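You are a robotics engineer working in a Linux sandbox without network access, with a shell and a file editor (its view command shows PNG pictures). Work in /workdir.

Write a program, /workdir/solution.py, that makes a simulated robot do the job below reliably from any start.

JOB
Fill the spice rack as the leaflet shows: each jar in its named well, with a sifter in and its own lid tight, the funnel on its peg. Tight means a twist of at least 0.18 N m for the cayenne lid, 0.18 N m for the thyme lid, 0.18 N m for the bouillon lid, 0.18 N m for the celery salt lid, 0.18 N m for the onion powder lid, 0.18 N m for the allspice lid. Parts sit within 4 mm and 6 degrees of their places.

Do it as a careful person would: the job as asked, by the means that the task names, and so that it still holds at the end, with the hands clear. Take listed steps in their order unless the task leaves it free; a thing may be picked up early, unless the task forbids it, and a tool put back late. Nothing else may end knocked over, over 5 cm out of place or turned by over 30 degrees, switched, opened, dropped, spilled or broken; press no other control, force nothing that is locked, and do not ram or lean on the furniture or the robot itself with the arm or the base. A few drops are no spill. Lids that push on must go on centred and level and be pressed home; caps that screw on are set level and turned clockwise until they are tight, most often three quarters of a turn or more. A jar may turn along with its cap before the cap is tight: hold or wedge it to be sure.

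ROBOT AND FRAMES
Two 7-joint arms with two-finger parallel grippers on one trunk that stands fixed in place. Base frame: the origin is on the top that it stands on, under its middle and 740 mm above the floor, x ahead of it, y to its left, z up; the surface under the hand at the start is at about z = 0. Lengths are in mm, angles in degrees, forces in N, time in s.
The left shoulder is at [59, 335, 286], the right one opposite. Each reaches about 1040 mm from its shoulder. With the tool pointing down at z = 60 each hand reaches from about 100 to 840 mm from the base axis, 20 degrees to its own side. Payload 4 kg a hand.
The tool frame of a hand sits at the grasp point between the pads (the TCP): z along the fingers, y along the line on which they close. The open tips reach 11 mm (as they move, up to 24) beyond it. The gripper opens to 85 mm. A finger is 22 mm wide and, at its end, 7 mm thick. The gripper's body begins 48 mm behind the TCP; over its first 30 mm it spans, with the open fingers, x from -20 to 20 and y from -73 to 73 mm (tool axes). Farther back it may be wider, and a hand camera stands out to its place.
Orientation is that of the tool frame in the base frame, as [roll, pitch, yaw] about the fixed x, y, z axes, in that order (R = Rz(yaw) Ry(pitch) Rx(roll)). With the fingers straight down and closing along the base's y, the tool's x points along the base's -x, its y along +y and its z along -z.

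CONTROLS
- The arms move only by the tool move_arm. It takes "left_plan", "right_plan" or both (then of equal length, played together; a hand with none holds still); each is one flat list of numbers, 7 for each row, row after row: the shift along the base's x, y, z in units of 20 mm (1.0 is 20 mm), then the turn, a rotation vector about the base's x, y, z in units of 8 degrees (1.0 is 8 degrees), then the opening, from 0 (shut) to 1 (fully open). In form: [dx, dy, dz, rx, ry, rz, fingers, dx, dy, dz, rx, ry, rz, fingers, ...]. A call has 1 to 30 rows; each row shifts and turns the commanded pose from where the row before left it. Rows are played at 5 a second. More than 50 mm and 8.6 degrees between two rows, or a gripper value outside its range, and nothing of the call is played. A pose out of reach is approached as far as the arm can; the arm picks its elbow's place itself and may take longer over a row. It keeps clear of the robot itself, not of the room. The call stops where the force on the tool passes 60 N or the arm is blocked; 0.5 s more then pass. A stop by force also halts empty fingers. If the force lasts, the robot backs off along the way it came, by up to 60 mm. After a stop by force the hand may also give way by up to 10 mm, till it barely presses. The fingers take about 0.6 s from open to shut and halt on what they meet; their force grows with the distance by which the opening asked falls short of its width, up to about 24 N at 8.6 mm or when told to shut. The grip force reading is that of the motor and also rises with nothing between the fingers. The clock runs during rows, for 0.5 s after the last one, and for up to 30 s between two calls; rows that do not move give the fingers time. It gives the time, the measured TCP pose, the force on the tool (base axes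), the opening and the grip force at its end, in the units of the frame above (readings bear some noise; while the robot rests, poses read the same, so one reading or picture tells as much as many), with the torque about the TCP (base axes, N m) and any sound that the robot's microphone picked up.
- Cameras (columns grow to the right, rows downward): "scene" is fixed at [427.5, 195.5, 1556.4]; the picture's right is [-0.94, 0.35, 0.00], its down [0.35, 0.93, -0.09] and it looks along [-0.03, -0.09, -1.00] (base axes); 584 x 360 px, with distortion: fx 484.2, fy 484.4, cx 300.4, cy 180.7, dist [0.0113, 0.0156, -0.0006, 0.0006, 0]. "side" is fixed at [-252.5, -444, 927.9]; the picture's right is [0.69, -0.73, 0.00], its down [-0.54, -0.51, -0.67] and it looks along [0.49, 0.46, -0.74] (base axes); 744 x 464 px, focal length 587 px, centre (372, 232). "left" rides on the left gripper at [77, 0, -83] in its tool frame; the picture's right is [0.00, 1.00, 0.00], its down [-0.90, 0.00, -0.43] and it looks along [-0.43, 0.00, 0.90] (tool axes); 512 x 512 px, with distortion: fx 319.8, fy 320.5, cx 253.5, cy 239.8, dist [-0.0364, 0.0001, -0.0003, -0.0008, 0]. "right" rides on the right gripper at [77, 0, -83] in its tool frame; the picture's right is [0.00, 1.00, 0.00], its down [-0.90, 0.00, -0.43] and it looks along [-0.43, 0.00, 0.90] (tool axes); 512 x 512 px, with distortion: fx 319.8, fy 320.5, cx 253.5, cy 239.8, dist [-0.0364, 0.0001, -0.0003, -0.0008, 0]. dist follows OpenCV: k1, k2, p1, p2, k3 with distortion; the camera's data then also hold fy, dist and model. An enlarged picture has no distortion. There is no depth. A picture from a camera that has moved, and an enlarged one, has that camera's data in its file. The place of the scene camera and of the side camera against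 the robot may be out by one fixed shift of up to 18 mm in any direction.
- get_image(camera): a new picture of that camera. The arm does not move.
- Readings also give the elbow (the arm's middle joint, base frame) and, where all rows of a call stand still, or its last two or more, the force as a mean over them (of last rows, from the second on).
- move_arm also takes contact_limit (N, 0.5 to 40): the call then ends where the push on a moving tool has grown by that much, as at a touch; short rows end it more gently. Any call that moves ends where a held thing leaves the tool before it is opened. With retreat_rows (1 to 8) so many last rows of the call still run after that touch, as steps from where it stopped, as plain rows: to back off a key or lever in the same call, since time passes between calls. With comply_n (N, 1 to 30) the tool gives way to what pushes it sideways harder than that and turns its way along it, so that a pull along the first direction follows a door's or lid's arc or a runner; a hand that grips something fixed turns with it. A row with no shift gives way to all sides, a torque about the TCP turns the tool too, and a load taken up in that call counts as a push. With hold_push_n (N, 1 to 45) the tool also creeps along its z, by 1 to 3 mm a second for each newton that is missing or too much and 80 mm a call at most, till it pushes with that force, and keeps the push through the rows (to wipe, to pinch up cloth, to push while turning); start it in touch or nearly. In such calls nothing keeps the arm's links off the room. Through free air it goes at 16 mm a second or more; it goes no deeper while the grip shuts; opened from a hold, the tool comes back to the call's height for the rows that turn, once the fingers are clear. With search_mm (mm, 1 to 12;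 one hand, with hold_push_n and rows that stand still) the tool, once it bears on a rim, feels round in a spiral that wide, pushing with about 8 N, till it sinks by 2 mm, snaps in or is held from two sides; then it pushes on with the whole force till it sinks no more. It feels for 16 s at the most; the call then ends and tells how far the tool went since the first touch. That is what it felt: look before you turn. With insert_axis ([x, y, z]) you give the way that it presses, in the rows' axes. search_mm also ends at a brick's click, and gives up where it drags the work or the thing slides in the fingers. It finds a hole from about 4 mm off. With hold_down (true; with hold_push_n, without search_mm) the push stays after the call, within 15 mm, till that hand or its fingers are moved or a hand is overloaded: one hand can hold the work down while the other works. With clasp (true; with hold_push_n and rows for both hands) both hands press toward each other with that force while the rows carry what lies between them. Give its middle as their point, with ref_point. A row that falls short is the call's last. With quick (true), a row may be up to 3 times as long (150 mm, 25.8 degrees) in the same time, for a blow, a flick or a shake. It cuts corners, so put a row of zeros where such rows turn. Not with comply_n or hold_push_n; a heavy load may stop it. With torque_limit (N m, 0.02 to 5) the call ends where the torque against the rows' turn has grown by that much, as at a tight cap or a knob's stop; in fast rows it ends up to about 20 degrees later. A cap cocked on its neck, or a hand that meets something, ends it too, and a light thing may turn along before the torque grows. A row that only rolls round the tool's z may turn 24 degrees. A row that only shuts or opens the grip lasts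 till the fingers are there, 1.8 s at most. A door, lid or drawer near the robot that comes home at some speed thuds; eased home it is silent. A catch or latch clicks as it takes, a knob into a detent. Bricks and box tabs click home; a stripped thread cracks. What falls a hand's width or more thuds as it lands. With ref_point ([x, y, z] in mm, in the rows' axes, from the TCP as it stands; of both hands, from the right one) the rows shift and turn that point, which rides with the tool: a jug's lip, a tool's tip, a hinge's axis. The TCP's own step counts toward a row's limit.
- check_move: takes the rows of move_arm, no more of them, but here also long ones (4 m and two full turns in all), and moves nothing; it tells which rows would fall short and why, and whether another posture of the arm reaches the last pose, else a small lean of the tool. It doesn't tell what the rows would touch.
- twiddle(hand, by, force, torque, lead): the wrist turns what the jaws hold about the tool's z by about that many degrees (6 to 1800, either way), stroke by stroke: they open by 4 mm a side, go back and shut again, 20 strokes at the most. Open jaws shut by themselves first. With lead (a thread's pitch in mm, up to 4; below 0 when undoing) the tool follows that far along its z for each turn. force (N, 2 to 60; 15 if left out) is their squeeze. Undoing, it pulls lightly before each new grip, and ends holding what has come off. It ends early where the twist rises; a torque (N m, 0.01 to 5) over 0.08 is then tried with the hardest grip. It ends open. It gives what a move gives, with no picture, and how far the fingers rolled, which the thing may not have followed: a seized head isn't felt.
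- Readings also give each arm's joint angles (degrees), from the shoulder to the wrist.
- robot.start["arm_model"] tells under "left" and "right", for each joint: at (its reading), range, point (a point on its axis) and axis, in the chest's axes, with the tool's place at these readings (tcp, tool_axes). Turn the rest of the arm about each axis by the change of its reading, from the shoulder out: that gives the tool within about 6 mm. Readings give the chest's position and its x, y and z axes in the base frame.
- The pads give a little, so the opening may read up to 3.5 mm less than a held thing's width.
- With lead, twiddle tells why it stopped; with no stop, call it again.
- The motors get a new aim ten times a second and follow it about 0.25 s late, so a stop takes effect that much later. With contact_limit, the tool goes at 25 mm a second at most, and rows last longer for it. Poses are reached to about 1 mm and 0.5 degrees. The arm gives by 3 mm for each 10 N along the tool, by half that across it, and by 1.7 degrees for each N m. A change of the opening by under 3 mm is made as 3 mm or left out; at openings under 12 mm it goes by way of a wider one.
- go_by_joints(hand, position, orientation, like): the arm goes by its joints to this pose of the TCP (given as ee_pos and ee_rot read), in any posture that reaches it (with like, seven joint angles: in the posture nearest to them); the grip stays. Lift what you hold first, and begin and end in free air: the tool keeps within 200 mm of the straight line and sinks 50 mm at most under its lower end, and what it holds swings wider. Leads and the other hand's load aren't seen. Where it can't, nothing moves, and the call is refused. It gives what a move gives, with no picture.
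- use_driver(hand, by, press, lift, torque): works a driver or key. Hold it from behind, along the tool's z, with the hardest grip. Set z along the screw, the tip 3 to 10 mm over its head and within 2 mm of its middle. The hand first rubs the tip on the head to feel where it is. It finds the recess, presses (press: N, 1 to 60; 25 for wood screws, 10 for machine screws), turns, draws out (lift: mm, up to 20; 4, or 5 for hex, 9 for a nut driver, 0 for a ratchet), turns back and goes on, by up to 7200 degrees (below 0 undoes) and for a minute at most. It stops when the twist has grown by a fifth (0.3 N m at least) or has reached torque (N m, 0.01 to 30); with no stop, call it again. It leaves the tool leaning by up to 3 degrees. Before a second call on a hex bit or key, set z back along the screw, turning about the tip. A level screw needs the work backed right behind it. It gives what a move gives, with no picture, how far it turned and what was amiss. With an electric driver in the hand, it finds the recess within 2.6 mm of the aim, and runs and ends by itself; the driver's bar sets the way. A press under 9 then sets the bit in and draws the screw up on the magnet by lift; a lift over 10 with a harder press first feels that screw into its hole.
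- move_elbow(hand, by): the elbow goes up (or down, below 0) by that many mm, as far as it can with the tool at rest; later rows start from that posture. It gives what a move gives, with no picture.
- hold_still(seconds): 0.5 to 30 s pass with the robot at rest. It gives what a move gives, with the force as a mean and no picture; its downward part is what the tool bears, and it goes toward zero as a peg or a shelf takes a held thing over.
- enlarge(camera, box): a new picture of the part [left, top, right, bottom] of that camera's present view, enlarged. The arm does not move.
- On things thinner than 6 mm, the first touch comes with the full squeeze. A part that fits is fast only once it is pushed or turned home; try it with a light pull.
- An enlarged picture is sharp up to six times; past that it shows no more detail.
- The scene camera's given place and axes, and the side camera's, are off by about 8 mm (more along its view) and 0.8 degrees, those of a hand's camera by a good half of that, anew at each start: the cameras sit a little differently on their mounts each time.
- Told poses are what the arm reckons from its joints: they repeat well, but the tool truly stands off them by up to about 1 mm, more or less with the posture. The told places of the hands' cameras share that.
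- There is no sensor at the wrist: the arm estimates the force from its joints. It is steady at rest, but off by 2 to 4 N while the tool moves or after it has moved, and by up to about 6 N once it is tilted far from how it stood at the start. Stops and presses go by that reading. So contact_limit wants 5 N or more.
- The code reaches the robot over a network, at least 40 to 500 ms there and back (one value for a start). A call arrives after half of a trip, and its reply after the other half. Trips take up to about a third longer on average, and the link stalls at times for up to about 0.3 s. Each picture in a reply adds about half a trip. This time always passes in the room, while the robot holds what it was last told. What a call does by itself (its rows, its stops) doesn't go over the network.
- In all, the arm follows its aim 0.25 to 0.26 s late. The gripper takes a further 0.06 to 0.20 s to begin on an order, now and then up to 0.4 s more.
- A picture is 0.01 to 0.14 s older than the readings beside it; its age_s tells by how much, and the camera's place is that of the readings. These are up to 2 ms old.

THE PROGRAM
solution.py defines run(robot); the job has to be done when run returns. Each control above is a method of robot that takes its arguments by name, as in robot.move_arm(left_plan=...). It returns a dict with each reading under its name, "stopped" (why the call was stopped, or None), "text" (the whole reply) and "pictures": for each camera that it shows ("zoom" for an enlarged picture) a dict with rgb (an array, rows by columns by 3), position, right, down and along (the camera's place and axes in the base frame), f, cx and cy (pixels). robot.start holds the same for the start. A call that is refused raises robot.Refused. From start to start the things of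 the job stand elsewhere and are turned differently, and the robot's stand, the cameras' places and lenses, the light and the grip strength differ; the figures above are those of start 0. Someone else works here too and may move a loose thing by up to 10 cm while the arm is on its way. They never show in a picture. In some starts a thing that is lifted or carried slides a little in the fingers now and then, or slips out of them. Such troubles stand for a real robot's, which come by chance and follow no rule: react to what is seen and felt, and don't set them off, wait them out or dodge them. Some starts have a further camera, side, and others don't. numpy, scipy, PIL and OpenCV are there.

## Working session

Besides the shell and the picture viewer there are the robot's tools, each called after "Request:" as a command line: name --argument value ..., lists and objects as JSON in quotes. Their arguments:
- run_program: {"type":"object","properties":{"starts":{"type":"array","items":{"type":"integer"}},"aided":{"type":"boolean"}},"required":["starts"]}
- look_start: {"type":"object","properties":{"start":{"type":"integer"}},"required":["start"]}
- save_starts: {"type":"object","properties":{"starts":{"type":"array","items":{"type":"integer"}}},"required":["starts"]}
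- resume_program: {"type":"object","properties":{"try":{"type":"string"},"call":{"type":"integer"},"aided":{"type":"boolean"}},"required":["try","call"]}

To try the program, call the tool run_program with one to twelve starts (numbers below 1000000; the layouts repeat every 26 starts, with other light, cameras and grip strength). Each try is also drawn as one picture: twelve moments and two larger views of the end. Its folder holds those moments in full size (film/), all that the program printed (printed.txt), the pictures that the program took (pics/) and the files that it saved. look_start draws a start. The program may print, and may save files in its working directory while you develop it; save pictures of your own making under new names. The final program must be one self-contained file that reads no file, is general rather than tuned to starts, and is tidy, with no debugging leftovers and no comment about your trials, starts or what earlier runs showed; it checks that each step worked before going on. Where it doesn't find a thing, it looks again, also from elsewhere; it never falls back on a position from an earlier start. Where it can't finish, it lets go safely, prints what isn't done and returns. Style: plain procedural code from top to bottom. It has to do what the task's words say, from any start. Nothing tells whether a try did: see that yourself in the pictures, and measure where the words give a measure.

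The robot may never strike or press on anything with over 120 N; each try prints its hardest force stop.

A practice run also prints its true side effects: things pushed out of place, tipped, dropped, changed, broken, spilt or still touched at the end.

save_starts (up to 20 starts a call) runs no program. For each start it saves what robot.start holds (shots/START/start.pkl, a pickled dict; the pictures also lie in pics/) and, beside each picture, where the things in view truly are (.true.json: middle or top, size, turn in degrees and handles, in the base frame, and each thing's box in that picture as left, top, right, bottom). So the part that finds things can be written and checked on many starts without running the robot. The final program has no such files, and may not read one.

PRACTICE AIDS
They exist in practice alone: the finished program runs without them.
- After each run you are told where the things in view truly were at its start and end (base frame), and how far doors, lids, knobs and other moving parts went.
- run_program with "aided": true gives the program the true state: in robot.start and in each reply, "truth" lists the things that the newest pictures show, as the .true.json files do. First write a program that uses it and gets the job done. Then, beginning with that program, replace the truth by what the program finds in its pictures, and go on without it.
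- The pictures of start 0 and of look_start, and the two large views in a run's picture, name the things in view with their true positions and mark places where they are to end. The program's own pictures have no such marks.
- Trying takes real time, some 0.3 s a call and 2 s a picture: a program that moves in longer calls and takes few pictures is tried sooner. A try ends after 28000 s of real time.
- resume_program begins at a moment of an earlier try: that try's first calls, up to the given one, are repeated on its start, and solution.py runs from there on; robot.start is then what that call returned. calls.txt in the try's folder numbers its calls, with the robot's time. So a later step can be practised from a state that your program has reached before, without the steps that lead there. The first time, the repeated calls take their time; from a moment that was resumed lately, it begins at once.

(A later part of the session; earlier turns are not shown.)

```bash
cd /workdir; cat src/2_vision.py
```

```text
# ---------------------------------------------------------------------------------------------
# Pictures
# ---------------------------------------------------------------------------------------------

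def wood_colour(pictures):
    """The commonest warm colour in these pictures, which is the table's."""
    rgb = np.vstack([p["rgb"][:280:3, ::3].reshape(-1, 3) for p in pictures]).astype(float)
    rgb = rgb[(rgb.max(1) < 250) & (rgb.min(1) > 25)]
    ratios = np.log(rgb[:, :2] / rgb[:, 1:])
    steps = np.array([0.01, 0.015])
    edges = [np.arange(0.03, 0.4, steps[0]), np.arange(0.15, 0.7, steps[1])]
    counts = cv2.GaussianBlur(np.histogramdd(ratios, edges)[0], (0, 0), 1.5)
    i, j = np.unravel_index(counts.argmax(), counts.shape)
    peak = np.array([edges[0][i], edges[1][j]]) + steps / 2
    near = (abs(ratios - peak) < 3.2 * steps).all(1)
    return np.median(rgb[near], 0) if near.any() else WOOD


def mounted(view, mount):
    """The view with its camera moved by mount: a shift and a turn in the camera's own axes."""
    place, axes = view["told"]
    return dict(view, place=place + axes @ mount[:3], axes=axes @ turn(mount[3:]))


def project(view, points):
    q = (np.asarray(points, float) - view["place"]) @ view["axes"]
    depth = np.maximum(q[..., 2], 0.01)
    x, y = q[..., 0] / depth, q[..., 1] / depth
    k1, k2, p1, p2, k3 = view["dist"]
    r = np.minimum(x * x + y * y, 3)
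    gain = 1 + r * (k1 + r * (k2 + r * k3))
    xy = np.clip(x * y, -3, 3)
    u = x * gain + 2 * p1 * xy + p2 * (r + 2 * np.minimum(x * x, 3))
    v = y * gain + 2 * p2 * xy + p1 * (r + 2 * np.minimum(y * y, 3))
    return np.clip(np.stack([u, v], -1) * view["focal"] + view["centre"], -9000, 9000)


def sample(image, pixels):
    """Interpolated values of an image at an array of pixel positions; 0 outside."""
    flat = pixels.reshape(-1, 2).astype(np.float32)
    rows = np.pad(flat, ((0, -len(flat) % 512), (0, 0))).reshape(-1, 512, 2)
    values = cv2.remap(image.astype(np.float32, copy=False), rows, None, cv2.INTER_LINEAR)
    return values.reshape(-1, *image.shape[2:])[:len(flat)].reshape(pixels.shape[:-1] + image.shape[2:])


def in_sight(view, points):
    return sample(view["open"], project(view, points)) > 0.9


def make_view(picture, wood, mount, tool, opening):
    """A hand camera's picture with its geometry, its colour maps and what the fingers leave open."""
    rgb = cv2.GaussianBlur(picture["rgb"].astype(np.float32), (0, 0), 0.7)
    rgb *= (WOOD / wood).astype(np.float32)
    axes = Rotation.from_matrix(np.array([picture[k] for k in ("right", "down", "along")]).T)
    view = mounted({"rgb": rgb, "told": (np.array(picture["position"], float), axes.as_matrix()),
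                    "focal": np.array([picture["f"], picture.get("fy", picture["f"])]),
                    "centre": np.array([picture["cx"], picture["cy"]]),
                    "dist": picture.get("dist", np.zeros(5))}, mount)
    log = np.log(rgb + 12)
    a, b = log[..., 0] - log[..., 1] - 0.02, log[..., 1] - log[..., 2] - 0.07
    hue, saturation = np.degrees(np.arctan2(b, a)), np.hypot(a, b)
    for colour, (hues, saturations) in COLOURS.items():
        view[colour] = (hue > hues[0]) & (hue <= hues[1]) & (saturation >= saturations[0]) & (saturation < saturations[1])
    view["white"] &= rgb[..., 1] > 70
    hidden = np.zeros(rgb.shape[:2], np.uint8)
    for box in gripper_boxes(opening)[:11]:
        corners = project(view, grid(*box) @ tool[1].T + tool[0])
        cv2.fillConvexPoly(hidden, cv2.convexHull(corners.astype(np.int32)), 1)
    hidden[[0, -1]] = hidden[:, [0, -1]] = 1
    view["open"] = cv2.dilate(hidden, np.ones((9, 9), np.uint8)) == 0
    return view


def table_cells(view, z, step):
    """A level grid at height z under the view, with each cell's pixel."""
    half = min(1.5 * (view["place"][2] - z), 650)
    middle = view["place"][:2] + np.clip(0.8 * view["axes"][:2, 2] * view["place"][2], -300, 300)
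    span = np.arange(-half, half, step)
    cells = grid(middle[0] + span, middle[1] + span, [z]).reshape(len(span), len(span), 3)
    return cells, np.vstack([project(view, rows).astype(np.float32) for rows in np.array_split(cells, 16)])


def peaks(score, least, spacing):
    """Indices of the local maxima of a map, best first."""
    smooth = cv2.GaussianBlur(score, (0, 0), 1.0)
    top = cv2.dilate(smooth, np.ones((2 * spacing + 1,) * 2, np.uint8))
    found = []
    for cell in sorted(np.argwhere((smooth >= top) & (score > least)), key=lambda c: -smooth[tuple(c)]):
        if all(abs(cell - other).max() > spacing for other in found):
            found.append(cell)
    return [tuple(cell) for cell in found]


def ring_kernel(inner, outer, step):
    span = np.arange(-int(outer / step), int(outer / step) + 1) * step
    radius = np.hypot(span[:, None], span)
    kernel = ((radius >= inner) & (radius <= outer)).astype(np.float32)
    return kernel / kernel.sum()


def disc_seeds(view, colour, cells, pixels, radius, step):
    """Middles of level discs of that colour and radius."""
    patch = sample(view[colour] & view["open"], pixels)
    inside = cv2.filter2D(patch, -1, ring_kernel(0, radius, step))
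    outside = cv2.filter2D(patch, -1, ring_kernel(radius + 12, radius + 22, step))
    score = np.where(inside > 0.4, inside - 0.7 * outside, 0).astype(np.float32)
    return [cells[cell][:2] for cell in peaks(score, 0.33, int(18 / step))[:14]]


# ---------------------------------------------------------------------------------------------
# Fitting outlines to edges. An outline is an array with a row for each point on it: the point,
# its tangent, a point inside the shape, and the colour change that marks the inside (zeros: any).
# ---------------------------------------------------------------------------------------------

BRIGHTER = np.array([0.2, 0.2, 0.6])
DARKER = np.array([-0.33, -0.33, -0.33])
ANY = np.zeros(3)


def richer(colour):
    hue = np.radians(np.mean(COLOURS[colour][0]))
    return np.array([np.cos(hue), np.sin(hue) - np.cos(hue), -np.sin(hue)])


def outline(points, tangents, inside, cue):
    return np.stack(np.broadcast_arrays(points, tangents, np.asarray(inside, float), cue), 1)


def segment(start, end, inside, cue, count):
    start, end = np.array(start, float), np.array(end, float)
    points = start + np.linspace(0.12, 0.88, count)[:, None] * (end - start)
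    return outline(points, (end - start) / np.linalg.norm(end - start), inside, cue)


def rectangle(middle, half_x, half_y, cue, counts):
    corners = [np.add(middle, (x * half_x, y * half_y, 0)) for x, y in ((-1, -1), (1, -1), (1, 1), (-1, 1))]
    return np.vstack([segment(corners[i], corners[(i + 1) % 4], middle, cue, counts[i % 2]) for i in range(4)])


def arc(radius, z, cue, middle=0, half=180, count=36):
    angles = np.radians(middle + half * (2 * (np.arange(count) + 0.5) / count - 1))
    out = np.stack([np.cos(angles), np.sin(angles), 0 * angles], 1)
    return outline(radius * out + [0, 0, z], np.cross([0, 0, 1], out), (0, 0, z), cue)


def moved(shape, shift):
    return shape + np.outer([1, 0, 1, 0], shift)


def posed(points, pose):
    """Points of a thing's frame at the pose (x, y, z, roll, pitch, yaw)."""
    return points @ (spin(pose[5]) @ turn([pose[3], pose[4], 0])).T + pose[:3]


def standing(place, z=0):
    return np.array([place[0], place[1], z, 0, 0, place[2]], float)


def body_points(kind):
    """Points all round a thing, in its own frame."""
    half, radius, height = SHAPES[kind]
    if half:
        return grid(*[np.linspace(-half, half, 5)] * 2, np.linspace(0, height, 5))
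    return np.vstack([arc(radius, z, ANY, count=16)[:, 0] for z in np.linspace(0, height, 3)])


def middle_of(kind, pose):
    return posed(np.array([0, 0, SHAPES[kind][2] / 2]), pose)


def lowest(kind, pose):
    return posed(body_points(kind), pose)[:, 2].min()


def centred(kind, middle, pitch, yaw):
    """The pose of a thing with its middle at that point."""
    pose = np.array([0, 0, 0, 0, pitch, yaw], float)
    return pose + [*(middle - middle_of(kind, pose)), 0, 0, 0]


def resting(kind, spot, pitch, yaw):
    """The pose of a thing that rests on the table with its middle over that spot."""
    pose = centred(kind, spot, pitch, yaw)
    return pose - [0, 0, lowest(kind, pose), 0, 0, 0]


def hiding(view, things):
    """The view without the parts that these things cover."""
    hidden = np.zeros(view["open"].shape, np.uint8)
    for thing in things:
        pixels = project(view, posed(body_points(thing["kind"]), thing["pose"]))
        cv2.fillConvexPoly(hidden, cv2.convexHull(pixels.astype(np.int32)), 1)
    return dict(view, open=view["open"] & (cv2.dilate(hidden, np.ones((7, 7), np.uint8)) == 0))


def find_edges(view, shape, pose, reach):
    """For each outline point the nearest strong edge within reach pixels: pixel, normal, strength."""
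    pixels, ahead, inside = (project(view, posed(p, pose))
                             for p in (shape[:, 0], shape[:, 0] + shape[:, 1], shape[:, 2]))
    normals = (ahead - pixels)[:, ::-1] * [1, -1]
    normals /= np.linalg.norm(normals, axis=1, keepdims=True) + 1e-9
    normals *= np.where(((pixels - inside) * normals).sum(1) < 0, -1, 1)[:, None]
    steps = np.arange(-np.ceil(reach) - 1.5, np.ceil(reach) + 1.6, 0.5)
    profile = sample(view["rgb"], pixels[:, None] + steps[:, None] * normals[:, None])
    change = (profile[:, :-4] - profile[:, 4:]) / (profile.mean(1, keepdims=True) + 12)
    cue = shape[:, 3]
    response = np.where(cue.any(1)[:, None], (change * cue[:, None]).sum(2), np.linalg.norm(change, axis=2) / 1.7)
    steps = steps[2:-2]
    before, here, after = response[:, :-2], response[:, 1:-1], response[:, 2:]
    crest = np.where((here >= before) & (here > after), here, 0)
    best = (crest * np.exp(-0.5 * (steps[1:-1] / reach) ** 2)).argmax(1)
    rows = np.arange(len(best))
    before, here, after = before[rows, best], here[rows, best], after[rows, best]
    offset = steps[best + 1] + 0.25 * np.clip((before - after) / np.minimum(before - 2 * here + after, -1e-6), -2, 2)
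    return pixels + offset[:, None] * normals, normals, crest[rows, best] * (sample(view["open"], pixels) > 0.9)


def edge_misses(view, shape, pose, edges):
    return ((project(view, posed(shape[:, 0], pose)) - edges[0]) * edges[1]).sum(1)


def fit_outline(view, shape, pose, doubt, reach, weakest=0.05):
    """Move a thing's pose until its outline lies on the picture's edges.

    doubt says how far off each of the six figures may be (0: fixed), reach how far in mm to look
    for edges at first. Gives the pose and the share of the visible outline that found its edge.
    """
    pose, doubt = np.array(pose, float), np.array(doubt, float)
    free, guess = doubt > 0, pose.copy()
    pixels_per_mm = view["focal"][0] / np.linalg.norm(posed(shape[:, 0].mean(0), pose) - view["place"])
    reach = max(reach * pixels_per_mm, 2.0)
    for width in (reach, max(reach * 0.6, 2.0), max(reach * 0.3, 1.5), 1.5):
        edges = find_edges(view, shape, pose, width)
        good = edges[2] > weakest
        if good.sum() < 8:
            return pose, 0.0
        weights = np.sqrt(np.minimum(edges[2] / (4 * weakest), 1)) * good
        for _ in range(4):
            misses = edge_misses(view, shape, pose, edges)
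            slopes = np.array([edge_misses(view, shape, pose + 0.05 * step, edges) - misses
                               for step in np.eye(6)[free]]).T / 0.05
            trust = weights ** 2 / (1 + (misses / (0.4 * width)) ** 2) / width ** 2
            normal = slopes.T @ (slopes * trust[:, None]) + np.diag(doubt[free] ** -2)
            pull = slopes.T @ (trust * misses) + (pose - guess)[free] / doubt[free] ** 2
            pose[free] -= np.linalg.solve(normal, pull)
    on_edge = good & (abs(edge_misses(view, shape, pose, edges)) < max(1.0, 0.6 * pixels_per_mm))
    seen = in_sight(view, posed(shape[:, 0], pose)).sum()
    return pose, on_edge.sum() / max(seen, min(0.4 * len(shape), 30))


def share(view, colour, points):
    """The share of the visible points that have this colour."""
    pixels = project(view, points)
    seen = sample(view["open"], pixels)
    return (sample(view[colour], pixels) * seen).sum(-1) / np.maximum(seen.sum(-1), 0.3 * seen.shape[-1])


def camera_from(view, pose):
    """The camera's position in a thing's own frame."""
    return (view["place"] - pose[:3]) @ spin(pose[5]) @ turn([pose[3], pose[4], 0])


def bearing(vector):
    return np.degrees(np.arctan2(vector[1], vector[0]))


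# ---------------------------------------------------------------------------------------------
# Finding the things
# ---------------------------------------------------------------------------------------------

def label_middle(spice):
    return np.add(SPICES[spice][2], (0, -35.1, 0))


def rack_outline(empty_wells=tuple(SPICES)):
    parts = [rectangle(label_middle(s), 30.8, 6.9, richer(SPICES[s][0]), (8, 3)) for s in SPICES]
    parts += [rectangle(SPICES[s][2], WELL_HALF, WELL_HALF, DARKER, (4, 4)) for s in empty_wells]
    return np.vstack(parts)


def label_points(spice):
    return label_middle(spice) + grid(np.linspace(-28, 28, 8), [-4, 4], [0])


def find_rack(view):
    """The rack's place from its row of coloured labels, with a score from 0 to 1."""
    best = (0.0, None)
    yaws = np.arange(0, 360, 3.0)
    spins = np.array([spin(yaw) for yaw in yaws])
    for spice in ("thyme", "cayenne", "onion powder", "celery salt"):
        middle = label_middle(spice)
        cells, pixels = table_cells(view, middle[2], 3)
        patch = cv2.morphologyEx(sample(view[SPICES[spice][0]], pixels), cv2.MORPH_CLOSE, np.ones((3, 3)))
        _, _, stats, centres = cv2.connectedComponentsWithStats((patch > 0.4).astype(np.uint8))
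        for area, (column, row) in zip(stats[1:, 4], centres[1:]):
            if 35 < area < 190:
                seed = cells[int(round(row)), int(round(column))]
                origins = seed - spins @ middle
                shares = [sample(view[SPICES[s][0]], project(view, origins[:, None] + label_points(s) @ spins.transpose(0, 2, 1))).mean(1)
                          for s in SPICES]
                scores = np.minimum(shares, 0.7).mean(0) / 0.7
                i = scores.argmax()
                if scores[i] > best[0]:
                    best = (scores[i], np.array([*origins[i, :2], yaws[i]]))
    return best


def find_leaflet(views, rack):
    """The middle of the leaflet's foot, with its y pointing to the wall, and a score from 0 to 1."""
    step, best = 5, (0.0, None)
    span = np.arange(-600, 601, step)
    along, across = np.meshgrid(np.arange(-260, 261, step), np.arange(-30, 31, step), indexing="ij")
    parts = [(across >= 10) & (abs(along) < 195), (across <= -10) & (abs(along) < 195),
             (abs(across) <= 10) & (along > 220), (abs(across) <= 10) & (along < -220)]
    for yaw in rack[2] + np.r_[-40:41:2, 140:221:2]:
        cells = placed(grid(span, span[90:], [0]), (*rack[:2], yaw)).reshape(len(span), -1, 3)[:, 40:115]
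        pixels = [project(view, cells) for view in views]
        seen = sum(sample(view["open"], p) for view, p in zip(views, pixels))
        white = sum(sample(view["white"] & view["open"], p) for view, p in zip(views, pixels)) / np.maximum(seen, 0.01)
        other = np.minimum(seen, 1) * (1 - white)
        paper, front, end, other_end = (cv2.filter2D(image, -1, (part / part.sum()).astype(np.float32))
                                        for image, part in zip((white, other, other, other), parts))
        score = (paper * front * (1 + end + other_end) / 3)[70:-70]
        cell = np.unravel_index(score.argmax(), score.shape)
        if score[cell] > best[0]:
            best = (score[cell], np.array([*cells[70:-70][cell][:2], yaw]))
    return best


def peg_outline():
    plate = [(76, -80, 12), (140, -80, 12), (140, 80, 12), (76, 80, 12)]
    return np.vstack([segment(plate[i], plate[i + 1], PEG, ANY, count) for i, count in enumerate((6, 14, 6))]
                     + [moved(arc(PEG_RADIUS, 0, DARKER, count=16), PEG)])


def lid_outline(camera, colour):
    near = bearing(camera)
    if np.hypot(*camera[:2]) < 1.2 * LID_RADIUS:
        return arc(LID_RADIUS - 0.4, LID_HEIGHT - 0.6, richer(colour))
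    half = np.degrees(np.arccos(LID_RADIUS / np.hypot(*camera[:2])))
    return np.vstack([arc(LID_RADIUS - 0.4, LID_HEIGHT - 0.6, richer(colour), near + 180, 180 - half, 26),
                      arc(LID_RADIUS, 0.3, richer(colour), near, half, 20)])


def sifter_outline(camera):
    near = bearing(camera)
    return np.vstack([arc(SIFTER_RADIUS, SIFTER_HEIGHT, BRIGHTER, near + 180, 115, 30),
                      arc(SIFTER_RADIUS, SIFTER_HEIGHT, BRIGHTER, near, 65, 10)])


def hole_middles():
    return np.vstack([(0, 0, SIFTER_HEIGHT), arc(HOLE_RING, SIFTER_HEIGHT, ANY, count=8)[:, 0]])


def holes_outline():
    return np.vstack([moved(arc(HOLE_RADIUS, 0, DARKER, count=8), middle) for middle in hole_middles()])


def funnel_outline():
    return np.vstack([arc(FUNNEL_RADIUS, 1, ANY), arc(SPOUT_BORE, FUNNEL_HEIGHT, DARKER, count=12)])


def faces_toward(camera):
    """Yaws of the jar's four faces, each with how squarely the camera sees its outside."""
    views = [(yaw, (camera - [0, 0, 41]) @ spin(yaw) - [JAR_HALF, 0, 0]) for yaw in (0, 90, 180, 270)]
    return [(yaw, ray[0] / np.linalg.norm(ray)) for yaw, ray in views]


def jar_outline(camera, cue):
    """The labels' edges: all of those that face the camera, and the tops of the others through the glass."""
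    parts = []
    for yaw, facing in faces_toward(camera):
        low, high = (np.array([[LABEL_FACE, y, z] for y in (-LABEL_HALF, LABEL_HALF)]) @ spin(yaw).T
                     for z in (LABEL_FOOT, LABEL_TOP))
        middle = (low + high).mean(0) / 2
        if facing > 0.1:
            parts += [segment(*high, middle, cue, 12), segment(*low, middle, cue, 8)]
            parts += [segment(low[i], high[i], middle, cue, 7) for i in (0, 1)]
        else:
            parts.append(segment(*high, middle, ANY, 8))
    return np.vstack(parts)


def jar_patches(spice, camera):
    """A jar as convex patches of one tint each, in the order in which they hide each other."""
    label, filling = np.array(TINTS[spice])
    sheet = grid([LABEL_FACE], [-LABEL_HALF, LABEL_HALF], [LABEL_FOOT, LABEL_TOP])
    sheets = [(sheet @ spin(yaw).T, facing > 0) for yaw, facing in faces_toward(camera)]
    return ([(grid([-21, 21], [-21, 21], [0, 66]), (-0.02, -0.02, -0.2))]
            + [(points, (-0.05, -0.05, -1.1)) for points, outside in sheets if not outside]
            + [(grid([-18, 18], [-18, 18], [4, 63]), filling * 0.55 - (0, 0, 0.65)),
               (grid([-18, 18], [-18, 18], [63]), filling * 0.7 - (0.03, 0.05, 0.2)),
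               (arc(15.5, SPICE_LEVEL, ANY, count=12)[:, 0], filling)]
            + [(points, label) for points, outside in sheets if outside])


def match_jar(view, spice, place, yaws, search):
    """Match a painted jar to the picture near a place: the best pose and its likeness, about 1 if true."""
    camera, best = view["place"], (standing((*place[:2], yaws[0])), 0.0)

    def flat(points):
        return camera[:2] + (points - camera)[:, :2] * (camera[2] - SPICE_LEVEL) / (camera[2] - points[:, 2:])

    bounds = flat(placed(grid([-31, 31], [-31, 31], [0, SPICE_LEVEL]), (*place[:2], 0)))
    corner, size, search = bounds.min(0) - 6, (np.ptp(bounds, axis=0) / 2).astype(int) + 6, int(search / 2)
    cells = grid(*(corner[i] + 0.5 + 2 * np.arange(-search, size[i] + search) for i in (0, 1)), [SPICE_LEVEL])
    pixels = project(view, cells.reshape(*size + 2 * search, 3))
    seen, log = sample(view["open"], pixels), np.log(sample(view["rgb"], pixels) + 12)
    if seen.mean() < 0.2:
        return best
    weight = np.float32([1, 1, 0.5])
    tints = np.dstack([log[..., 0] - log[..., 1] - 0.17, log[..., 1] - log[..., 2] - 0.33,
                       log.mean(2) - np.percentile(log.mean(2)[seen > 0.5], 60)]) * weight * seen[..., None]
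    for yaw in yaws:
        pose, canvas = standing((*place[:2], yaw)), np.zeros((*2 * size, 4), np.float32)
        for points, tint in jar_patches(spice, camera_from(view, pose)):
            hull = cv2.convexHull((16 * (flat(posed(points, pose)) - corner)[:, ::-1]).astype(np.int32))
            cv2.fillConvexPoly(canvas, hull, (*np.multiply(tint, weight).tolist(), 1), shift=4)
        canvas = cv2.resize(canvas, None, fx=0.5, fy=0.5, interpolation=cv2.INTER_AREA)
        painted, counts = cv2.GaussianBlur(canvas[..., :3], (0, 0), 0.6), cv2.dilate(canvas[..., 3], np.ones((5, 5)))
        common, of_picture, of_paint = (cv2.matchTemplate(image, template, cv2.TM_CCORR) for image, template in (
            (tints, painted), ((tints ** 2).sum(2), counts), (seen, (painted ** 2).sum(2))))
        likeness = 2.2 * common / (of_picture + np.maximum(of_paint, 0.7 * (painted ** 2).sum()))
        cell = np.unravel_index(likeness.argmax(), likeness.shape)
        if likeness[cell] > best[1]:
            best = (pose + [*2 * (np.array(cell) - search), 0, 0, 0, 0], float(likeness[cell]))
    return best


def brightness(view, points):
    return np.log(sample(view["rgb"], project(view, points)).mean(-1) + 12)


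def match_holes(view, pose, reach):
    """Shift and turn a sifter's pose until its nine holes lie on dark spots; also gives their contrast."""
    span = np.arange(-reach, reach + 0.1, 0.8)
    shifts, best = grid(span, span, [0]), (pose, 0.0)
    between = np.vstack([arc(radius, SIFTER_HEIGHT, ANY, count=8)[:, 0] for radius in (4.6, 14)])
    for yaw in range(0, 45, 6):
        dark, light = (brightness(view, posed(shifts[:, None] + points @ spin(yaw).T, pose))
                       for points in (hole_middles(), between))
        contrast = np.percentile(light, 25, axis=1) - (dark.mean(1) + np.percentile(dark, 75, axis=1)) / 2
        i = contrast.argmax()
        if contrast[i] > best[1]:
            best = (np.array([*posed(shifts[i], pose), *pose[3:5] @ spin(yaw)[:2, :2], pose[5] + yaw]), contrast[i])
    return best


def measure(view, kind, spice, pose, doubt, reach):
    """A thing's pose from its edges, starting at a pose near it, and the share of them that fit."""
    camera = camera_from(view, pose)
    if kind == "jar":
        pose, _ = fit_outline(view, jar_outline(camera, richer(SPICES[spice][0])), pose, doubt, reach)
        return fit_outline(view, jar_outline(camera, ANY), pose, doubt, 1)
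    if kind == "lid":
        return fit_outline(view, lid_outline(camera, SPICES[spice][0]), pose, doubt, reach, 0.08)
    if kind == "funnel":
        return fit_outline(view, funnel_outline(), pose, doubt, reach, 0.035)
    if np.linalg.norm(camera) < 260:
        turned, contrast = match_holes(view, pose, reach)
        if contrast > 0.2:
            return fit_outline(view, holes_outline(), turned, (*doubt[:3], *[max(doubt[3:5])] * 2, 5), 0.8)
    return fit_outline(view, sifter_outline(camera), pose, doubt, reach)


def funnel_contrast(view, pose):
    """The share of a funnel's rim that is darker than the table beside it, if its bore is darker still."""
    inside, outside = (brightness(view, posed(arc(radius, z, ANY)[:, 0], pose)) for radius, z in ((21, 4), (32, 0)))
    bore = brightness(view, posed(np.array([[0, 0, FUNNEL_HEIGHT]]), pose))[0]
    return np.mean(inside < outside - 0.06) * (bore < np.median(inside) - 0.15)


def funnel_seeds(view, cells, pixels, step):
    """Dark dots of the size of the spout's bore, each over a dim disc."""
    patch = np.log(sample(view["rgb"][..., 2].copy(), pixels) + 12)
    dot = cv2.morphologyEx(patch, cv2.MORPH_CLOSE, (ring_kernel(0, 6.5, step) > 0).astype(np.uint8)) - patch
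    dot = cv2.filter2D(dot * (sample(view["open"], pixels) > 0.9), -1, ring_kernel(0, 2.5, step))
    score = dot - 4 * cv2.filter2D(dot, -1, ring_kernel(7, 20, step))
    seeds = [cells[cell][:2] for cell in peaks(score, 0.15, int(10 / step))[:60]]
    return [seed for seed in seeds if funnel_contrast(view, standing((*seed, 0))) > 0.5]


def recognise(view, kind, spice, place, yaws):
    """The pose of a thing that stands on the table near a place, and how sure that is, about 1 at best."""
    if kind == "jar":
        return match_jar(view, spice, place, yaws, 22)
    pose, fit = measure(view, kind, spice, standing((*place[:2], 0)), (8, 8, 0, 0, 0, 0), 3 if kind == "funnel" else 6)
    _, radius, height = SHAPES[kind]
    if kind == "funnel":
        likeness = funnel_contrast(view, pose)
    else:
        likeness = share(view, SPICES[spice][0] if spice else "white", posed(arc(0.82 * radius, height, ANY)[:, 0], pose))
    return pose, fit * min(likeness / 0.75, 1)


def find_things(view):
    """All that looks like one of the loose things in this view, each with its score."""
    step = 2.0
    high, low = (table_cells(view, z, step) for z in (SPICE_LEVEL, 16))
    seeds = {("sifter", None): disc_seeds(view, "white", *low, SIFTER_RADIUS, step),
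             ("funnel", None): funnel_seeds(view, *table_cells(view, FUNNEL_HEIGHT, step), step)}
    for spice, (colour, filling, _) in SPICES.items():
        seeds["jar", spice] = disc_seeds(view, filling, *high, 17, step)
        seeds["lid", spice] = disc_seeds(view, colour, *low, LID_RADIUS, step)
    found = []
    for (kind, spice), places in seeds.items():
        for place in places:
            pose, score = recognise(view, kind, spice, place, np.arange(0, 90, 9))
            if score > 0.55:
                found.append({"kind": kind, "spice": spice, "pose": pose, "score": score, "camera": view["place"]})
    return found
```

```bash
cd /workdir; cat src/3_motion.py src/4_look.py
```

```text
# ---------------------------------------------------------------------------------------------
# Keeping clear. A solid is a rounded rectangle drawn out along its z: (middle, axes, half sizes,
# corner radius). A stance is (x, y, z, azimuth of the camera, lean about the closing line).
# ---------------------------------------------------------------------------------------------

def heading(azimuth, lean):
    return spin(azimuth) @ np.diag([1.0, -1, -1]) @ turn([0, lean, 0])


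def tool_at(stance):
    return np.asarray(stance[:3], float), heading(stance[3], stance[4])


def backed(stance, distance):
    """The stance drawn back along the tool's own axis."""
    return np.asarray(stance, float) - [*(distance * heading(stance[3], stance[4])[:, 2]), 0, 0]


def raised(stance, height):
    return np.asarray(stance, float) + [0, 0, height, 0, 0]


def block(place, xs, ys, zs, radius=0):
    low, high = np.array([xs, ys, zs], float).T
    return placed((low + high) / 2, place), spin(place[2]), (high - low) / 2, radius


def rod(start, end, radius):
    start, end = np.array(start, float), np.array(end, float)
    axes = np.linalg.svd([end - start])[2][::-1].T
    return (start + end) / 2, axes, np.array([0, 0, np.linalg.norm(end - start) / 2]), radius


def distances(points, solid):
    middle, axes, half, radius = solid
    q = abs((points - middle) @ axes) - half
    flat = np.hypot(*np.maximum(q[..., :2], 0).T).T + np.minimum(q[..., :2].max(-1), 0) - radius
    return np.hypot(np.maximum(flat, 0), np.maximum(q[..., 2], 0)) + np.minimum(np.maximum(flat, q[..., 2]), 0)


def thing_solid(thing):
    pose = thing["pose"]
    half, radius, height = SHAPES[thing["kind"]]
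    return middle_of(thing["kind"], pose), spin(pose[5]) @ turn([0, pose[4], 0]), np.array([half, half, height / 2]), radius


def rack_solids(rack):
    return [block(rack, (-140, 140), (-80, 80), (0, PEG[2])), block(rack, (-140, 76), (-80, 3), (0, 30)),
            block(rack, (-140, 76), (3, 80), (0, 62)), block(rack, (PEG[0],) * 2, (PEG[1],) * 2, (0, PEG_TOP), 6)]


def leaflet_solids(leaflet):
    """The leaning sheet with its prop, and the wall behind it."""
    axes = spin(leaflet[2]) @ turn([62, 0, 0])
    sheet = placed([0, 0, 0], leaflet) + axes @ [0, 150, -15], axes, np.array([215, 155, 20]), 0
    return [sheet, block(leaflet, (-215, 215), (110, 200), (0, 200)), block(leaflet, (-2000, 2000), (215, 600), (0, 1500))]


def shoulder(hand):
    return np.array([60.0, 332 if hand == "left" else -332, 286])


MAST = rod((-12, 0, 105), (-200, 0, 850), 19)
TABLE = block((0, 0, 0), (-2000, 2000), (-2000, 2000), (-500, 0))


def fixtures():
    """What stays where it is: the camera mast, the arms' columns, the rack and the leaflet."""
    solids = [block((0, 0, 0), (-116, 73), (-30, 30), (80, 110)), rod((0, 0, 0), (0, 0, 50), 50),
              rod((0, 0, 0), (0, 0, 100), 35), MAST]
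    solids += [rod(shoulder(hand) * [1, 1, 0], shoulder(hand) + [0, 0, 50], 52) for hand in HANDS]
    if world["rack"] is not None:
        solids += rack_solids(world["rack"])
    if world["leaflet"] is not None:
        solids += leaflet_solids(world["leaflet"])
    return solids


def arm_solids(hand):
    position, axes = tool(hand)
    elbow, wrist = reading(hand, "elbow"), position - WRIST * axes[:, 2]
    return [rod(shoulder(hand), elbow, 60), rod(elbow, wrist, 55), rod(wrist, position + 25 * axes[:, 2], 100)]


def obstacles(apart_from=None):
    return fixtures() + [thing_solid(thing) for thing in world["things"] if not thing["hand"] and thing is not apart_from]


def box_points(box, spacing):
    return grid(*(np.linspace(low, high, int(np.ceil((high - low) / spacing)) + 1) for low, high in box))


def hand_points(opening, thing=None):
    """Points all over the hand, and over a thing that it holds, in the tool frame."""
    boxes = gripper_boxes(opening)
    points = [box_points(box, 12) for box in boxes[:10]] + [box_points(box, 24) for box in boxes[10:]]
    points += [arc(40 if z > -170 else 55, z, ANY, count=12)[:, 0] for z in range(-100, -WRIST - 50, -35)]
    if thing:
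        offset, lean = thing["grip"]
        points.append(body_points(thing["kind"]) @ heading(0, lean) + offset)
    return np.vstack(points)


def clearance(stances, points, solids):
    """The least distance from the hand's points to any solid in each of these stances."""
    cloud = np.array([points @ axes.T + position for position, axes in map(tool_at, stances)])
    middles = (cloud.max(1) + cloud.min(1)) / 2
    spread = np.linalg.norm(cloud - middles[:, None], axis=2).max(1)
    least = np.full(len(cloud), 60.0)
    for solid in solids:
        near = distances(middles, solid) - spread < least
        if near.any():
            least[near] = np.minimum(least[near], distances(cloud[near], solid).min(1))
    return least


def wrist_from_shoulder(hand, stance):
    return backed(stance, WRIST)[:3] - shoulder(hand)


def wrist_turn(hand, stance):
    """The camera's azimuth against the direction from the shoulder to the wrist."""
    return wrap(stance[3] - bearing(wrist_from_shoulder(hand, stance)))


def arm_angles(wrist):
    """The upper arm's tilt from upright and the elbow's bend, with the elbow straight over the arm."""
    span = np.linalg.norm(wrist)
    at_shoulder = np.arccos((UPPER_ARM ** 2 + span ** 2 - FOREARM ** 2) / (2 * UPPER_ARM * span))
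    bend = np.arccos((span ** 2 - UPPER_ARM ** 2 - FOREARM ** 2) / (2 * UPPER_ARM * FOREARM))
    return np.degrees([np.arccos(wrist[2] / span) - at_shoulder, bend])


def arm_allows(hand, stance, margin=0):
    """Whether the wrist is neither too near the shoulder nor too far, with the arm clear of the mast."""
    wrist = wrist_from_shoulder(hand, stance)
    if not 244 + 2 * margin < np.linalg.norm(wrist) < 728 - margin:
        return False
    elbow = spin(bearing(wrist)) @ turn([0, arm_angles(wrist)[0], 0]) @ [0, 0, UPPER_ARM]
    return distances(shoulder(hand) + np.linspace([elbow / 2, elbow], [elbow, wrist], 8), MAST).min() > 55 + margin


def in_reach(hand, stance):
    wrist = wrist_from_shoulder(hand, stance)
    return (np.hypot(*wrist[:2]) > 130 and abs(bearing(wrist)) < 155 and abs(wrist_turn(hand, stance)) <= 150
            and arm_allows(hand, stance, 6))


# ---------------------------------------------------------------------------------------------
# Moving
# ---------------------------------------------------------------------------------------------

def other_hand(hand):
    return HANDS[1 - HANDS.index(hand)]


def call(control, **arguments):
    try:
        reply = getattr(world["robot"], control)(**arguments)
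    except world["robot"].Refused as refusal:
        return {"stopped": f"refused: {refusal}"}
    world["readings"].update(reply)
    return reply


def reading(hand, name):
    return np.array(world["readings"][hand + "_" + name], float)


def tool(hand):
    return reading(hand, "ee_pos"), Rotation.from_euler("xyz", reading(hand, "ee_rot"), degrees=True).as_matrix()


def stance_of(hand):
    position, axes = tool(hand)
    return np.array([*position, bearing(axes[:, 1]) + 90, np.degrees(np.arctan2(axes[2, 0], -axes[2, 2]))])


def turn_now(hand):
    """The wrist's present turn, counted the way that its last joint is wound."""
    joint = reading(hand, "joint angles")[6] * (-1 if hand == "left" else 1)
    return joint + wrap(wrist_turn(hand, stance_of(hand)) - joint)


def rows_through(hand, poses, opening):
    rows, (position, axes) = [], tool(hand)
    for next_position, next_axes in poses:
        rotation = Rotation.from_matrix(next_axes @ axes.T).as_rotvec(degrees=True)
        count = int(max(np.linalg.norm(next_position - position) / 49.5, np.linalg.norm(rotation) / 8.5)) + 1
        rows += [[*(next_position - position) / 20 / count, *rotation / 8 / count, opening / FULL_OPENING]] * count
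        position, axes = next_position, next_axes
    return np.array(rows)


def play(hand, stances, **options):
    """Take the tool through these stances; gives why it stopped short, or None."""
    rows = rows_through(hand, map(tool_at, stances), world["opening"][hand])
    for first in range(0, len(rows), 30):
        stopped = call("move_arm", **{hand + "_plan": rows[first:first + 30].ravel().tolist()}, **options)["stopped"]
        if stopped:
            return stopped
    return None


def line(start, end, step=45):
    start, end = np.array(start, float), np.array(end, float)
    end[3] = start[3] + wrap(end[3] - start[3])
    count = int(max(np.linalg.norm((end - start)[:3]) / step, np.hypot(*(end - start)[3:]) / 8)) + 1
    return list(np.linspace(start, end, count + 1)[1:])


def slide(hand, stance, step=45, **options):
    """Go straight to a stance nearby."""
    return play(hand, line(stance_of(hand), stance, step), **options)


def set_fingers(hand, opening):
    world["opening"][hand] = opening
    call("move_arm", **{hand + "_plan": [0, 0, 0, 0, 0, 0, opening / FULL_OPENING]})


def square_elbow(hand):
    """Bring the elbow back over the arm if it has wandered off and the empty hand has room."""
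    stance, side = stance_of(hand), -1 if hand == "left" else 1
    if abs(reading(hand, "joint angles")[2]) < 25 or held(hand) or not in_reach(hand, stance):
        return
    if clearance([stance], hand_points(FULL_OPENING), obstacles() + arm_solids(other_hand(hand)))[0] < 45:
        return
    wrist = wrist_from_shoulder(hand, stance)
    lift, bend = arm_angles(wrist)
    joints = np.round([side * bearing(wrist), lift, 0, bend, 0, 180 - lift - bend, side * wrist_turn(hand, stance)], 1)
    call("go_by_joints", hand=hand, position=stance[:3].tolist(), orientation=reading(hand, "ee_rot").tolist(), like=joints.tolist())


def swing(hand, start, end, first_turn, draw_in):
    """Stances along which the wrist swings round the shoulder, drawn in by so much on the way."""
    ends = []
    for stance, turned in ((start, first_turn), (end, wrist_turn(hand, end))):
        wrist = wrist_from_shoulder(hand, stance)
        ends.append([np.hypot(*wrist[:2]), bearing(wrist), wrist[2], turned, stance[4]])
    shares = np.linspace(0, 1, 81)
    radius, around, height, turned, lean = np.linspace(*ends, len(shares)).T
    least = np.sqrt(np.maximum(265 ** 2 - height ** 2, 140 ** 2))
    radius -= np.clip(radius - least, 0, draw_in * np.minimum(1.5 * np.sin(np.pi * shares), 1))
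    wrists = shoulder(hand) + np.stack([radius * np.cos(np.radians(around)), radius * np.sin(np.radians(around)), height], 1)
    fine = np.array([backed(s, -WRIST) for s in np.column_stack([wrists, around + turned, lean])])
    steps = np.diff(fine, axis=0)
    effort = np.r_[0, np.cumsum(np.maximum(np.linalg.norm(steps[:, :3], axis=1) / 47, np.hypot(*steps[:, 3:].T) / 8.1))]
    marks = np.linspace(0, effort[-1], int(effort[-1]) + 2)[1:]
    return list(np.array([np.interp(marks, effort, column) for column in fine.T]).T)


def passable(hand, stances, points, solids, room):
    return all(arm_allows(hand, s) for s in stances) and clearance(stances, points, solids).min() >= room


def way_up(hand, stance, level, points, solids):
    """Where the hand gets clear to from a stance on rising to a level: along its axis, straight up or aslant."""
    if stance[2] >= level:
        return stance
    room = min(clearance([stance], points, solids)[0] - 2, 8)
    axis = heading(*stance[3:])[:, 2]
    inward = bearing(-wrist_from_shoulder(hand, stance))
    slants = [spin(inward + turned) @ [0.6, 0, 1] for turned in (0, 45, -45, 90, -90, 135, -135, 180)]
    for direction in [axis / axis[2], np.array([0, 0, 1])] + slants:
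        top = stance + [*direction * (level - stance[2]), 0, 0]
        if passable(hand, line(stance, top, 12), points, solids, room) and clearance([top], points, solids)[0] > 25:
            return top
    return None


def route(hand, goal):
    """Stances that lead to the goal well clear of everything known, or None."""
    start = stance_of(hand)
    points = hand_points(max(world["opening"][hand], reading(hand, "grip_width")), held(hand))
    solids = obstacles() + arm_solids(other_hand(hand)) + [TABLE]
    if clearance([goal], points, solids)[0] < 0:
        return None
    for level in (0, 110, 170, 240, 320, 420):
        up, down = (way_up(hand, stance, level, points, solids) for stance in (start, goal))
        if up is None or down is None:
            continue
        room = np.clip(clearance([up, down], points, solids).min() - 2, 15, 30)
        for draw_in in (0, 120, 300):
            across = swing(hand, up, down, turn_now(hand) + wrap(wrist_turn(hand, up) - turn_now(hand)), draw_in)
            if passable(hand, across, points, solids, room):
                return line(start, up) * (up is not start) + across + line(down, goal) * (down is not goal)
    return None


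def travel(hand, goal):
    """Go to a stance anywhere; tells whether the tool got there."""
    stances = route(hand, np.asarray(goal, float))
    if stances is None:
        return False
    play(hand, stances)
    square_elbow(hand)
    miss = stance_of(hand) - goal
    return np.linalg.norm(miss[:3]) < 6 and abs(wrap(miss[3:])).max() < 3


def held(hand):
    return next((thing for thing in world["things"] if thing["hand"] == hand), None)


# ---------------------------------------------------------------------------------------------
# Looking around
# ---------------------------------------------------------------------------------------------

def snapshot(hand):
    picture = call("get_image", camera=hand)["pictures"][hand]
    if hand not in world["wood"]:
        world["wood"][hand] = wood_colour([picture])
    return make_view(picture, world["wood"][hand], world["mount"][hand], tool(hand), reading(hand, "grip_width"))


def usable(hand, stances, room=25):
    """Those of the stances that the empty hand can take."""
    stances = [s for s in stances if in_reach(hand, s)]
    if not stances:
        return []
    gaps = clearance(stances, hand_points(FULL_OPENING), obstacles() + arm_solids(other_hand(hand)))
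    return [s for s, gap in zip(stances, gaps) if gap >= room]


def around_shoulder(hand, radius, around, height, turned=0):
    """An upright stance; around counts outward from straight ahead."""
    around *= 1 if hand == "left" else -1
    return np.array([*(shoulder(hand) + spin(around) @ [radius, 0, 0])[:2], height, around + turned, 0])


def viewpoint(point, height, azimuth):
    """The upright stance that brings a point to the middle of the picture's open part."""
    return np.array([*(point[:2] + spin(azimuth)[:2, 0] * (0.22 * height - 65)), height, azimuth, 0])


def park(hand, work=()):
    """Take the hand out of the way, high up on its own side and far from the places of work."""
    def distance(stance):
        return min([np.hypot(*(stance[:2] - place[:2])) for place in [world["rack"], *work]] + [420])

    places = [around_shoulder(hand, radius, around, 380) for around in (45, 70, 20, 95, -10, -35) for radius in (320, 240, 170)]
    places = sorted(usable(hand, places, 45), key=lambda place: -distance(place))
    if any(np.linalg.norm(place[:3] - tool(hand)[0]) < 10 and distance(place) > distance(places[0]) - 30 for place in places):
        return
    any(travel(hand, place) for place in places)


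def views_from(hand, choices):
    """A picture from the first usable stance of each list."""
    world["opening"][hand] = FULL_OPENING if not held(hand) else 0
    for stances in choices:
        if any(travel(hand, stance) for stance in usable(hand, stances, 35)[:2]):
            yield snapshot(hand)


def views_round(hand, point, heights):
    """Pictures of a place from all round."""
    outward, sense = bearing(point[:2] - shoulder(hand)[:2]), -1 if turn_now(hand) > 0 else 1
    return views_from(hand, [[viewpoint(point, z, outward + sense * turned) for z in (height, 200, 330, 420)]
                             for turned, height in zip((-135, -45, 45, 135), heights)])


def sweep(hand, height, turned, angles):
    """Pictures from a circle round the shoulder, drawn in where something is in the way."""
    turned *= 1 if hand == "left" else -1
    return views_from(hand, [[around_shoulder(hand, radius, around, height, turned) for radius in (400, 310, 220)]
                             for around in angles])


def first_views():
    """Draw both hands up and back, where nothing can be in the way, and look over the table."""
    for hand in sorted(HANDS, key=lambda h: -abs(tool(h)[0][1])):
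        start, goal = stance_of(hand), np.array([260, 220 if hand == "left" else -220, 460, 180, -10])
        up = raised(start, max(340 - start[2], 0))
        play(hand, [up] + swing(hand, up, goal, turn_now(hand), 0))
        square_elbow(hand)
    return {hand: [snapshot(hand)] for hand in HANDS}


def calibrate(hand, views):
    """Fit the camera's mount, and with it the rack's place, to all views that show the empty rack."""
    shape, sightings = rack_outline(), []
    for view in views:
        score, place = find_rack(view)
        if score > 0.6:
            pose, fit = fit_outline(view, shape, standing(place), (8, 8, 6, 1.5, 1.5, 3), 4)
            if fit > 0.6:
                sightings.append((view, find_edges(view, shape, pose, 1.5), pose[[0, 1, 5]]))
    sightings = [s for s in sightings if np.hypot(*(s[2] - sightings[-1][2])[:2]) < 30]
    if not sightings:
        return
    known = world["calibrated"] and np.hypot(*(world["rack"] - sightings[-1][2])[:2]) < 15

    def misses(figures):
        mount, place, strays = figures[:6], figures[6:9], figures[9:].reshape(-1, 3)
        parts = [edge_misses(mounted(view, mount), shape, standing(place) + [*stray, 0, 0, 0], edges)[edges[2] > 0.06]
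                 for (view, edges, _), stray in zip(sightings, strays)]
        return np.concatenate([np.arcsinh(part / 0.4) * 0.4 / 0.6 for part in parts]
                              + [mount / [3, 3, 4, 0.5, 0.5, 0.5], strays.ravel() / 0.4,
                                 known * wrap(place - world["rack"]) / [0.7, 0.7, 0.2]])

    figures = least_squares(misses, np.r_[np.zeros(6), sightings[-1][2], np.zeros(3 * len(sightings))]).x
    world["mount"][hand] = figures[:6]
    if not known and len(sightings) > 2:
        world["rack"], world["calibrated"] = figures[6:9], True


def get_bearings():
    """Find the rack, the leaflet and the loose things, and calibrate both cameras; tells whether the rack is there."""
    views = first_views()
    score, rack = max((find_rack(views[hand][0]) for hand in HANDS), key=lambda found: found[0])
    for hand, around in itertools.product(HANDS, (-40, 0, 40)):
        if score < 0.6:
            for view in views_from(hand, [[around_shoulder(hand, 200, around, 480)]]):
                views[hand].append(view)
                score, rack = max((score, rack), find_rack(view), key=lambda found: found[0])
    if score < 0.6:
        return False
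    score, leaflet = find_leaflet(views["left"] + views["right"], rack)
    if score < 0.25:
        away = rack[2] + (0 if (spin(rack[2]) @ [0, 1, 0])[:2] @ rack[:2] > 0 else 180)
        leaflet = np.array([*placed((0, 100, 0), (*rack[:2], away))[:2], away])
    world.update(rack=rack, leaflet=leaflet)
    for hand in sorted(HANDS, key=lambda h: np.hypot(*(rack - shoulder(h))[:2])):
        park(other_hand(hand))
        views[hand] += views_round(hand, placed((-32, 0, 0), world["rack"]), (260, 180, 260, 180))
        views[hand] += sweep(hand, 400, 90, (-85, -45, -5, 35, 75, 115))
        calibrate(hand, views[hand])
    take_note([mounted(view, world["mount"][hand]) for hand in HANDS for view in views[hand]])
    return True


# ---------------------------------------------------------------------------------------------
# Keeping track of the things
# ---------------------------------------------------------------------------------------------

def sort_for(kind, spice):
    """The sort of thing that a step needs; the sifters are all alike."""
    return {"kind": kind, "spice": None if kind == "sifter" else spice}


def is_like(one, other, within=None):
    alike = (one["kind"], one["spice"]) == (other["kind"], other["spice"])
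    return alike and (within is None or np.hypot(*(one["pose"] - other["pose"])[:2]) < within)


def without(things, thing):
    return [other for other in things if other is not thing]


def is_loose(thing):
    return not thing["hand"] and not thing["seat"]


def one_is_missing(sort):
    return sum(is_like(sort, thing) for thing in world["things"]) < (len(SPICES) if sort["kind"] == "sifter" else 1)


def explained(sighting, solids):
    """Whether the line of sight through a sighting's top meets one of these solids."""
    camera = sighting["camera"]
    ray = sighting["pose"][:3] + [0, 0, SHAPES[sighting["kind"]][2] - 6] - camera
    points = camera + np.linspace(0.2, -camera[2] / ray[2], 100)[:, None] * ray
    return any(distances(points, solid).min() < 0 for solid in solids)


def evidence(sightings):
    return max(s["score"] for s in sightings) + 0.03 * min(len(sightings) - 1, 3)


def take_note(views):
    """Bring the list of loose things up to date with what these views show."""
    solids = fixtures() + [thing_solid(thing) for thing in world["things"] if thing["seat"]]
    sightings = [s for view in views for s in find_things(view)
                 if not explained(s, solids) and sum(is_like(s, miss, 15) for miss in world["misses"]) < 2]
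    unseen = []
    for thing in filter(is_loose, world["things"]):
        same = [s for s in sightings if is_like(s, thing, 8) and s["score"] > 0.7]
        if same:
            thing["pose"] = max(same, key=lambda s: s["score"])["pose"]
            solids.append(thing_solid(thing))
        else:
            unseen.append(thing)
    sightings = [s for s in sightings if not explained(s, solids)]
    while sightings:
        group = max(([other for other in sightings if is_like(s, other, 10)] for s in sightings), key=evidence)
        if evidence(group) < 0.82:
            return
        best = max(group, key=lambda s: s["score"])
        found = {"kind": best["kind"], "spice": best["spice"], "hand": None, "seat": None, "failed": [],
                 "pose": np.r_[np.median([s["pose"][:2] for s in group], 0), best["pose"][2:]]}
        gone = [t for t in unseen if is_like(t, found, 35) or (not one_is_missing(found) and is_like(t, found, 150)
                and any(in_sight(view, posed(body_points(t["kind"]), t["pose"])).all() for view in views))]
        if gone:
            thing = min(gone, key=lambda t: np.linalg.norm((t["pose"] - found["pose"])[:2]))
            world["things"], unseen = without(world["things"], thing), without(unseen, thing)
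        accepted = one_is_missing(found)
        if accepted:
            world["things"].append(found)
            world["ground"].append(found["pose"][:2])
        sightings = [s for s in sightings if not is_like(s, found, 10) and s is not best
                     and not (accepted and explained(s, [thing_solid(found)]))]


def look_for(sorts, hand, near=None):
    """Look from one place after another, round a place or all over, until none of these sorts is missing."""
    for hand in (hand, other_hand(hand)):
        if not any(map(one_is_missing, sorts)):
            break
        if near is None:
            park(other_hand(hand))
            views = itertools.chain(sweep(hand, 300, -90, (135, 100, 65, 30, -5, -40, -70, -100, -130)),
                                    sweep(hand, 330, 0, (-130, -100, -65, -30, 5, 40, 75, 110)))
        else:
            park(other_hand(hand), [near])
            above = [viewpoint(near, z, stance_of(hand)[3]) for z in (260, 330)]
            views = itertools.chain(views_from(hand, [above]), views_round(hand, near, (300,) * 4))
        for view in views:
            take_note([view])
            if not any(map(one_is_missing, sorts)):
                break


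def lose(hand, thing):
    """Strike a thing that isn't where it was thought to be off the list, and look for it nearby."""
    world["things"] = without(world["things"], thing)
    world["misses"].append(thing)
    look_for([thing], hand, thing["pose"])
```

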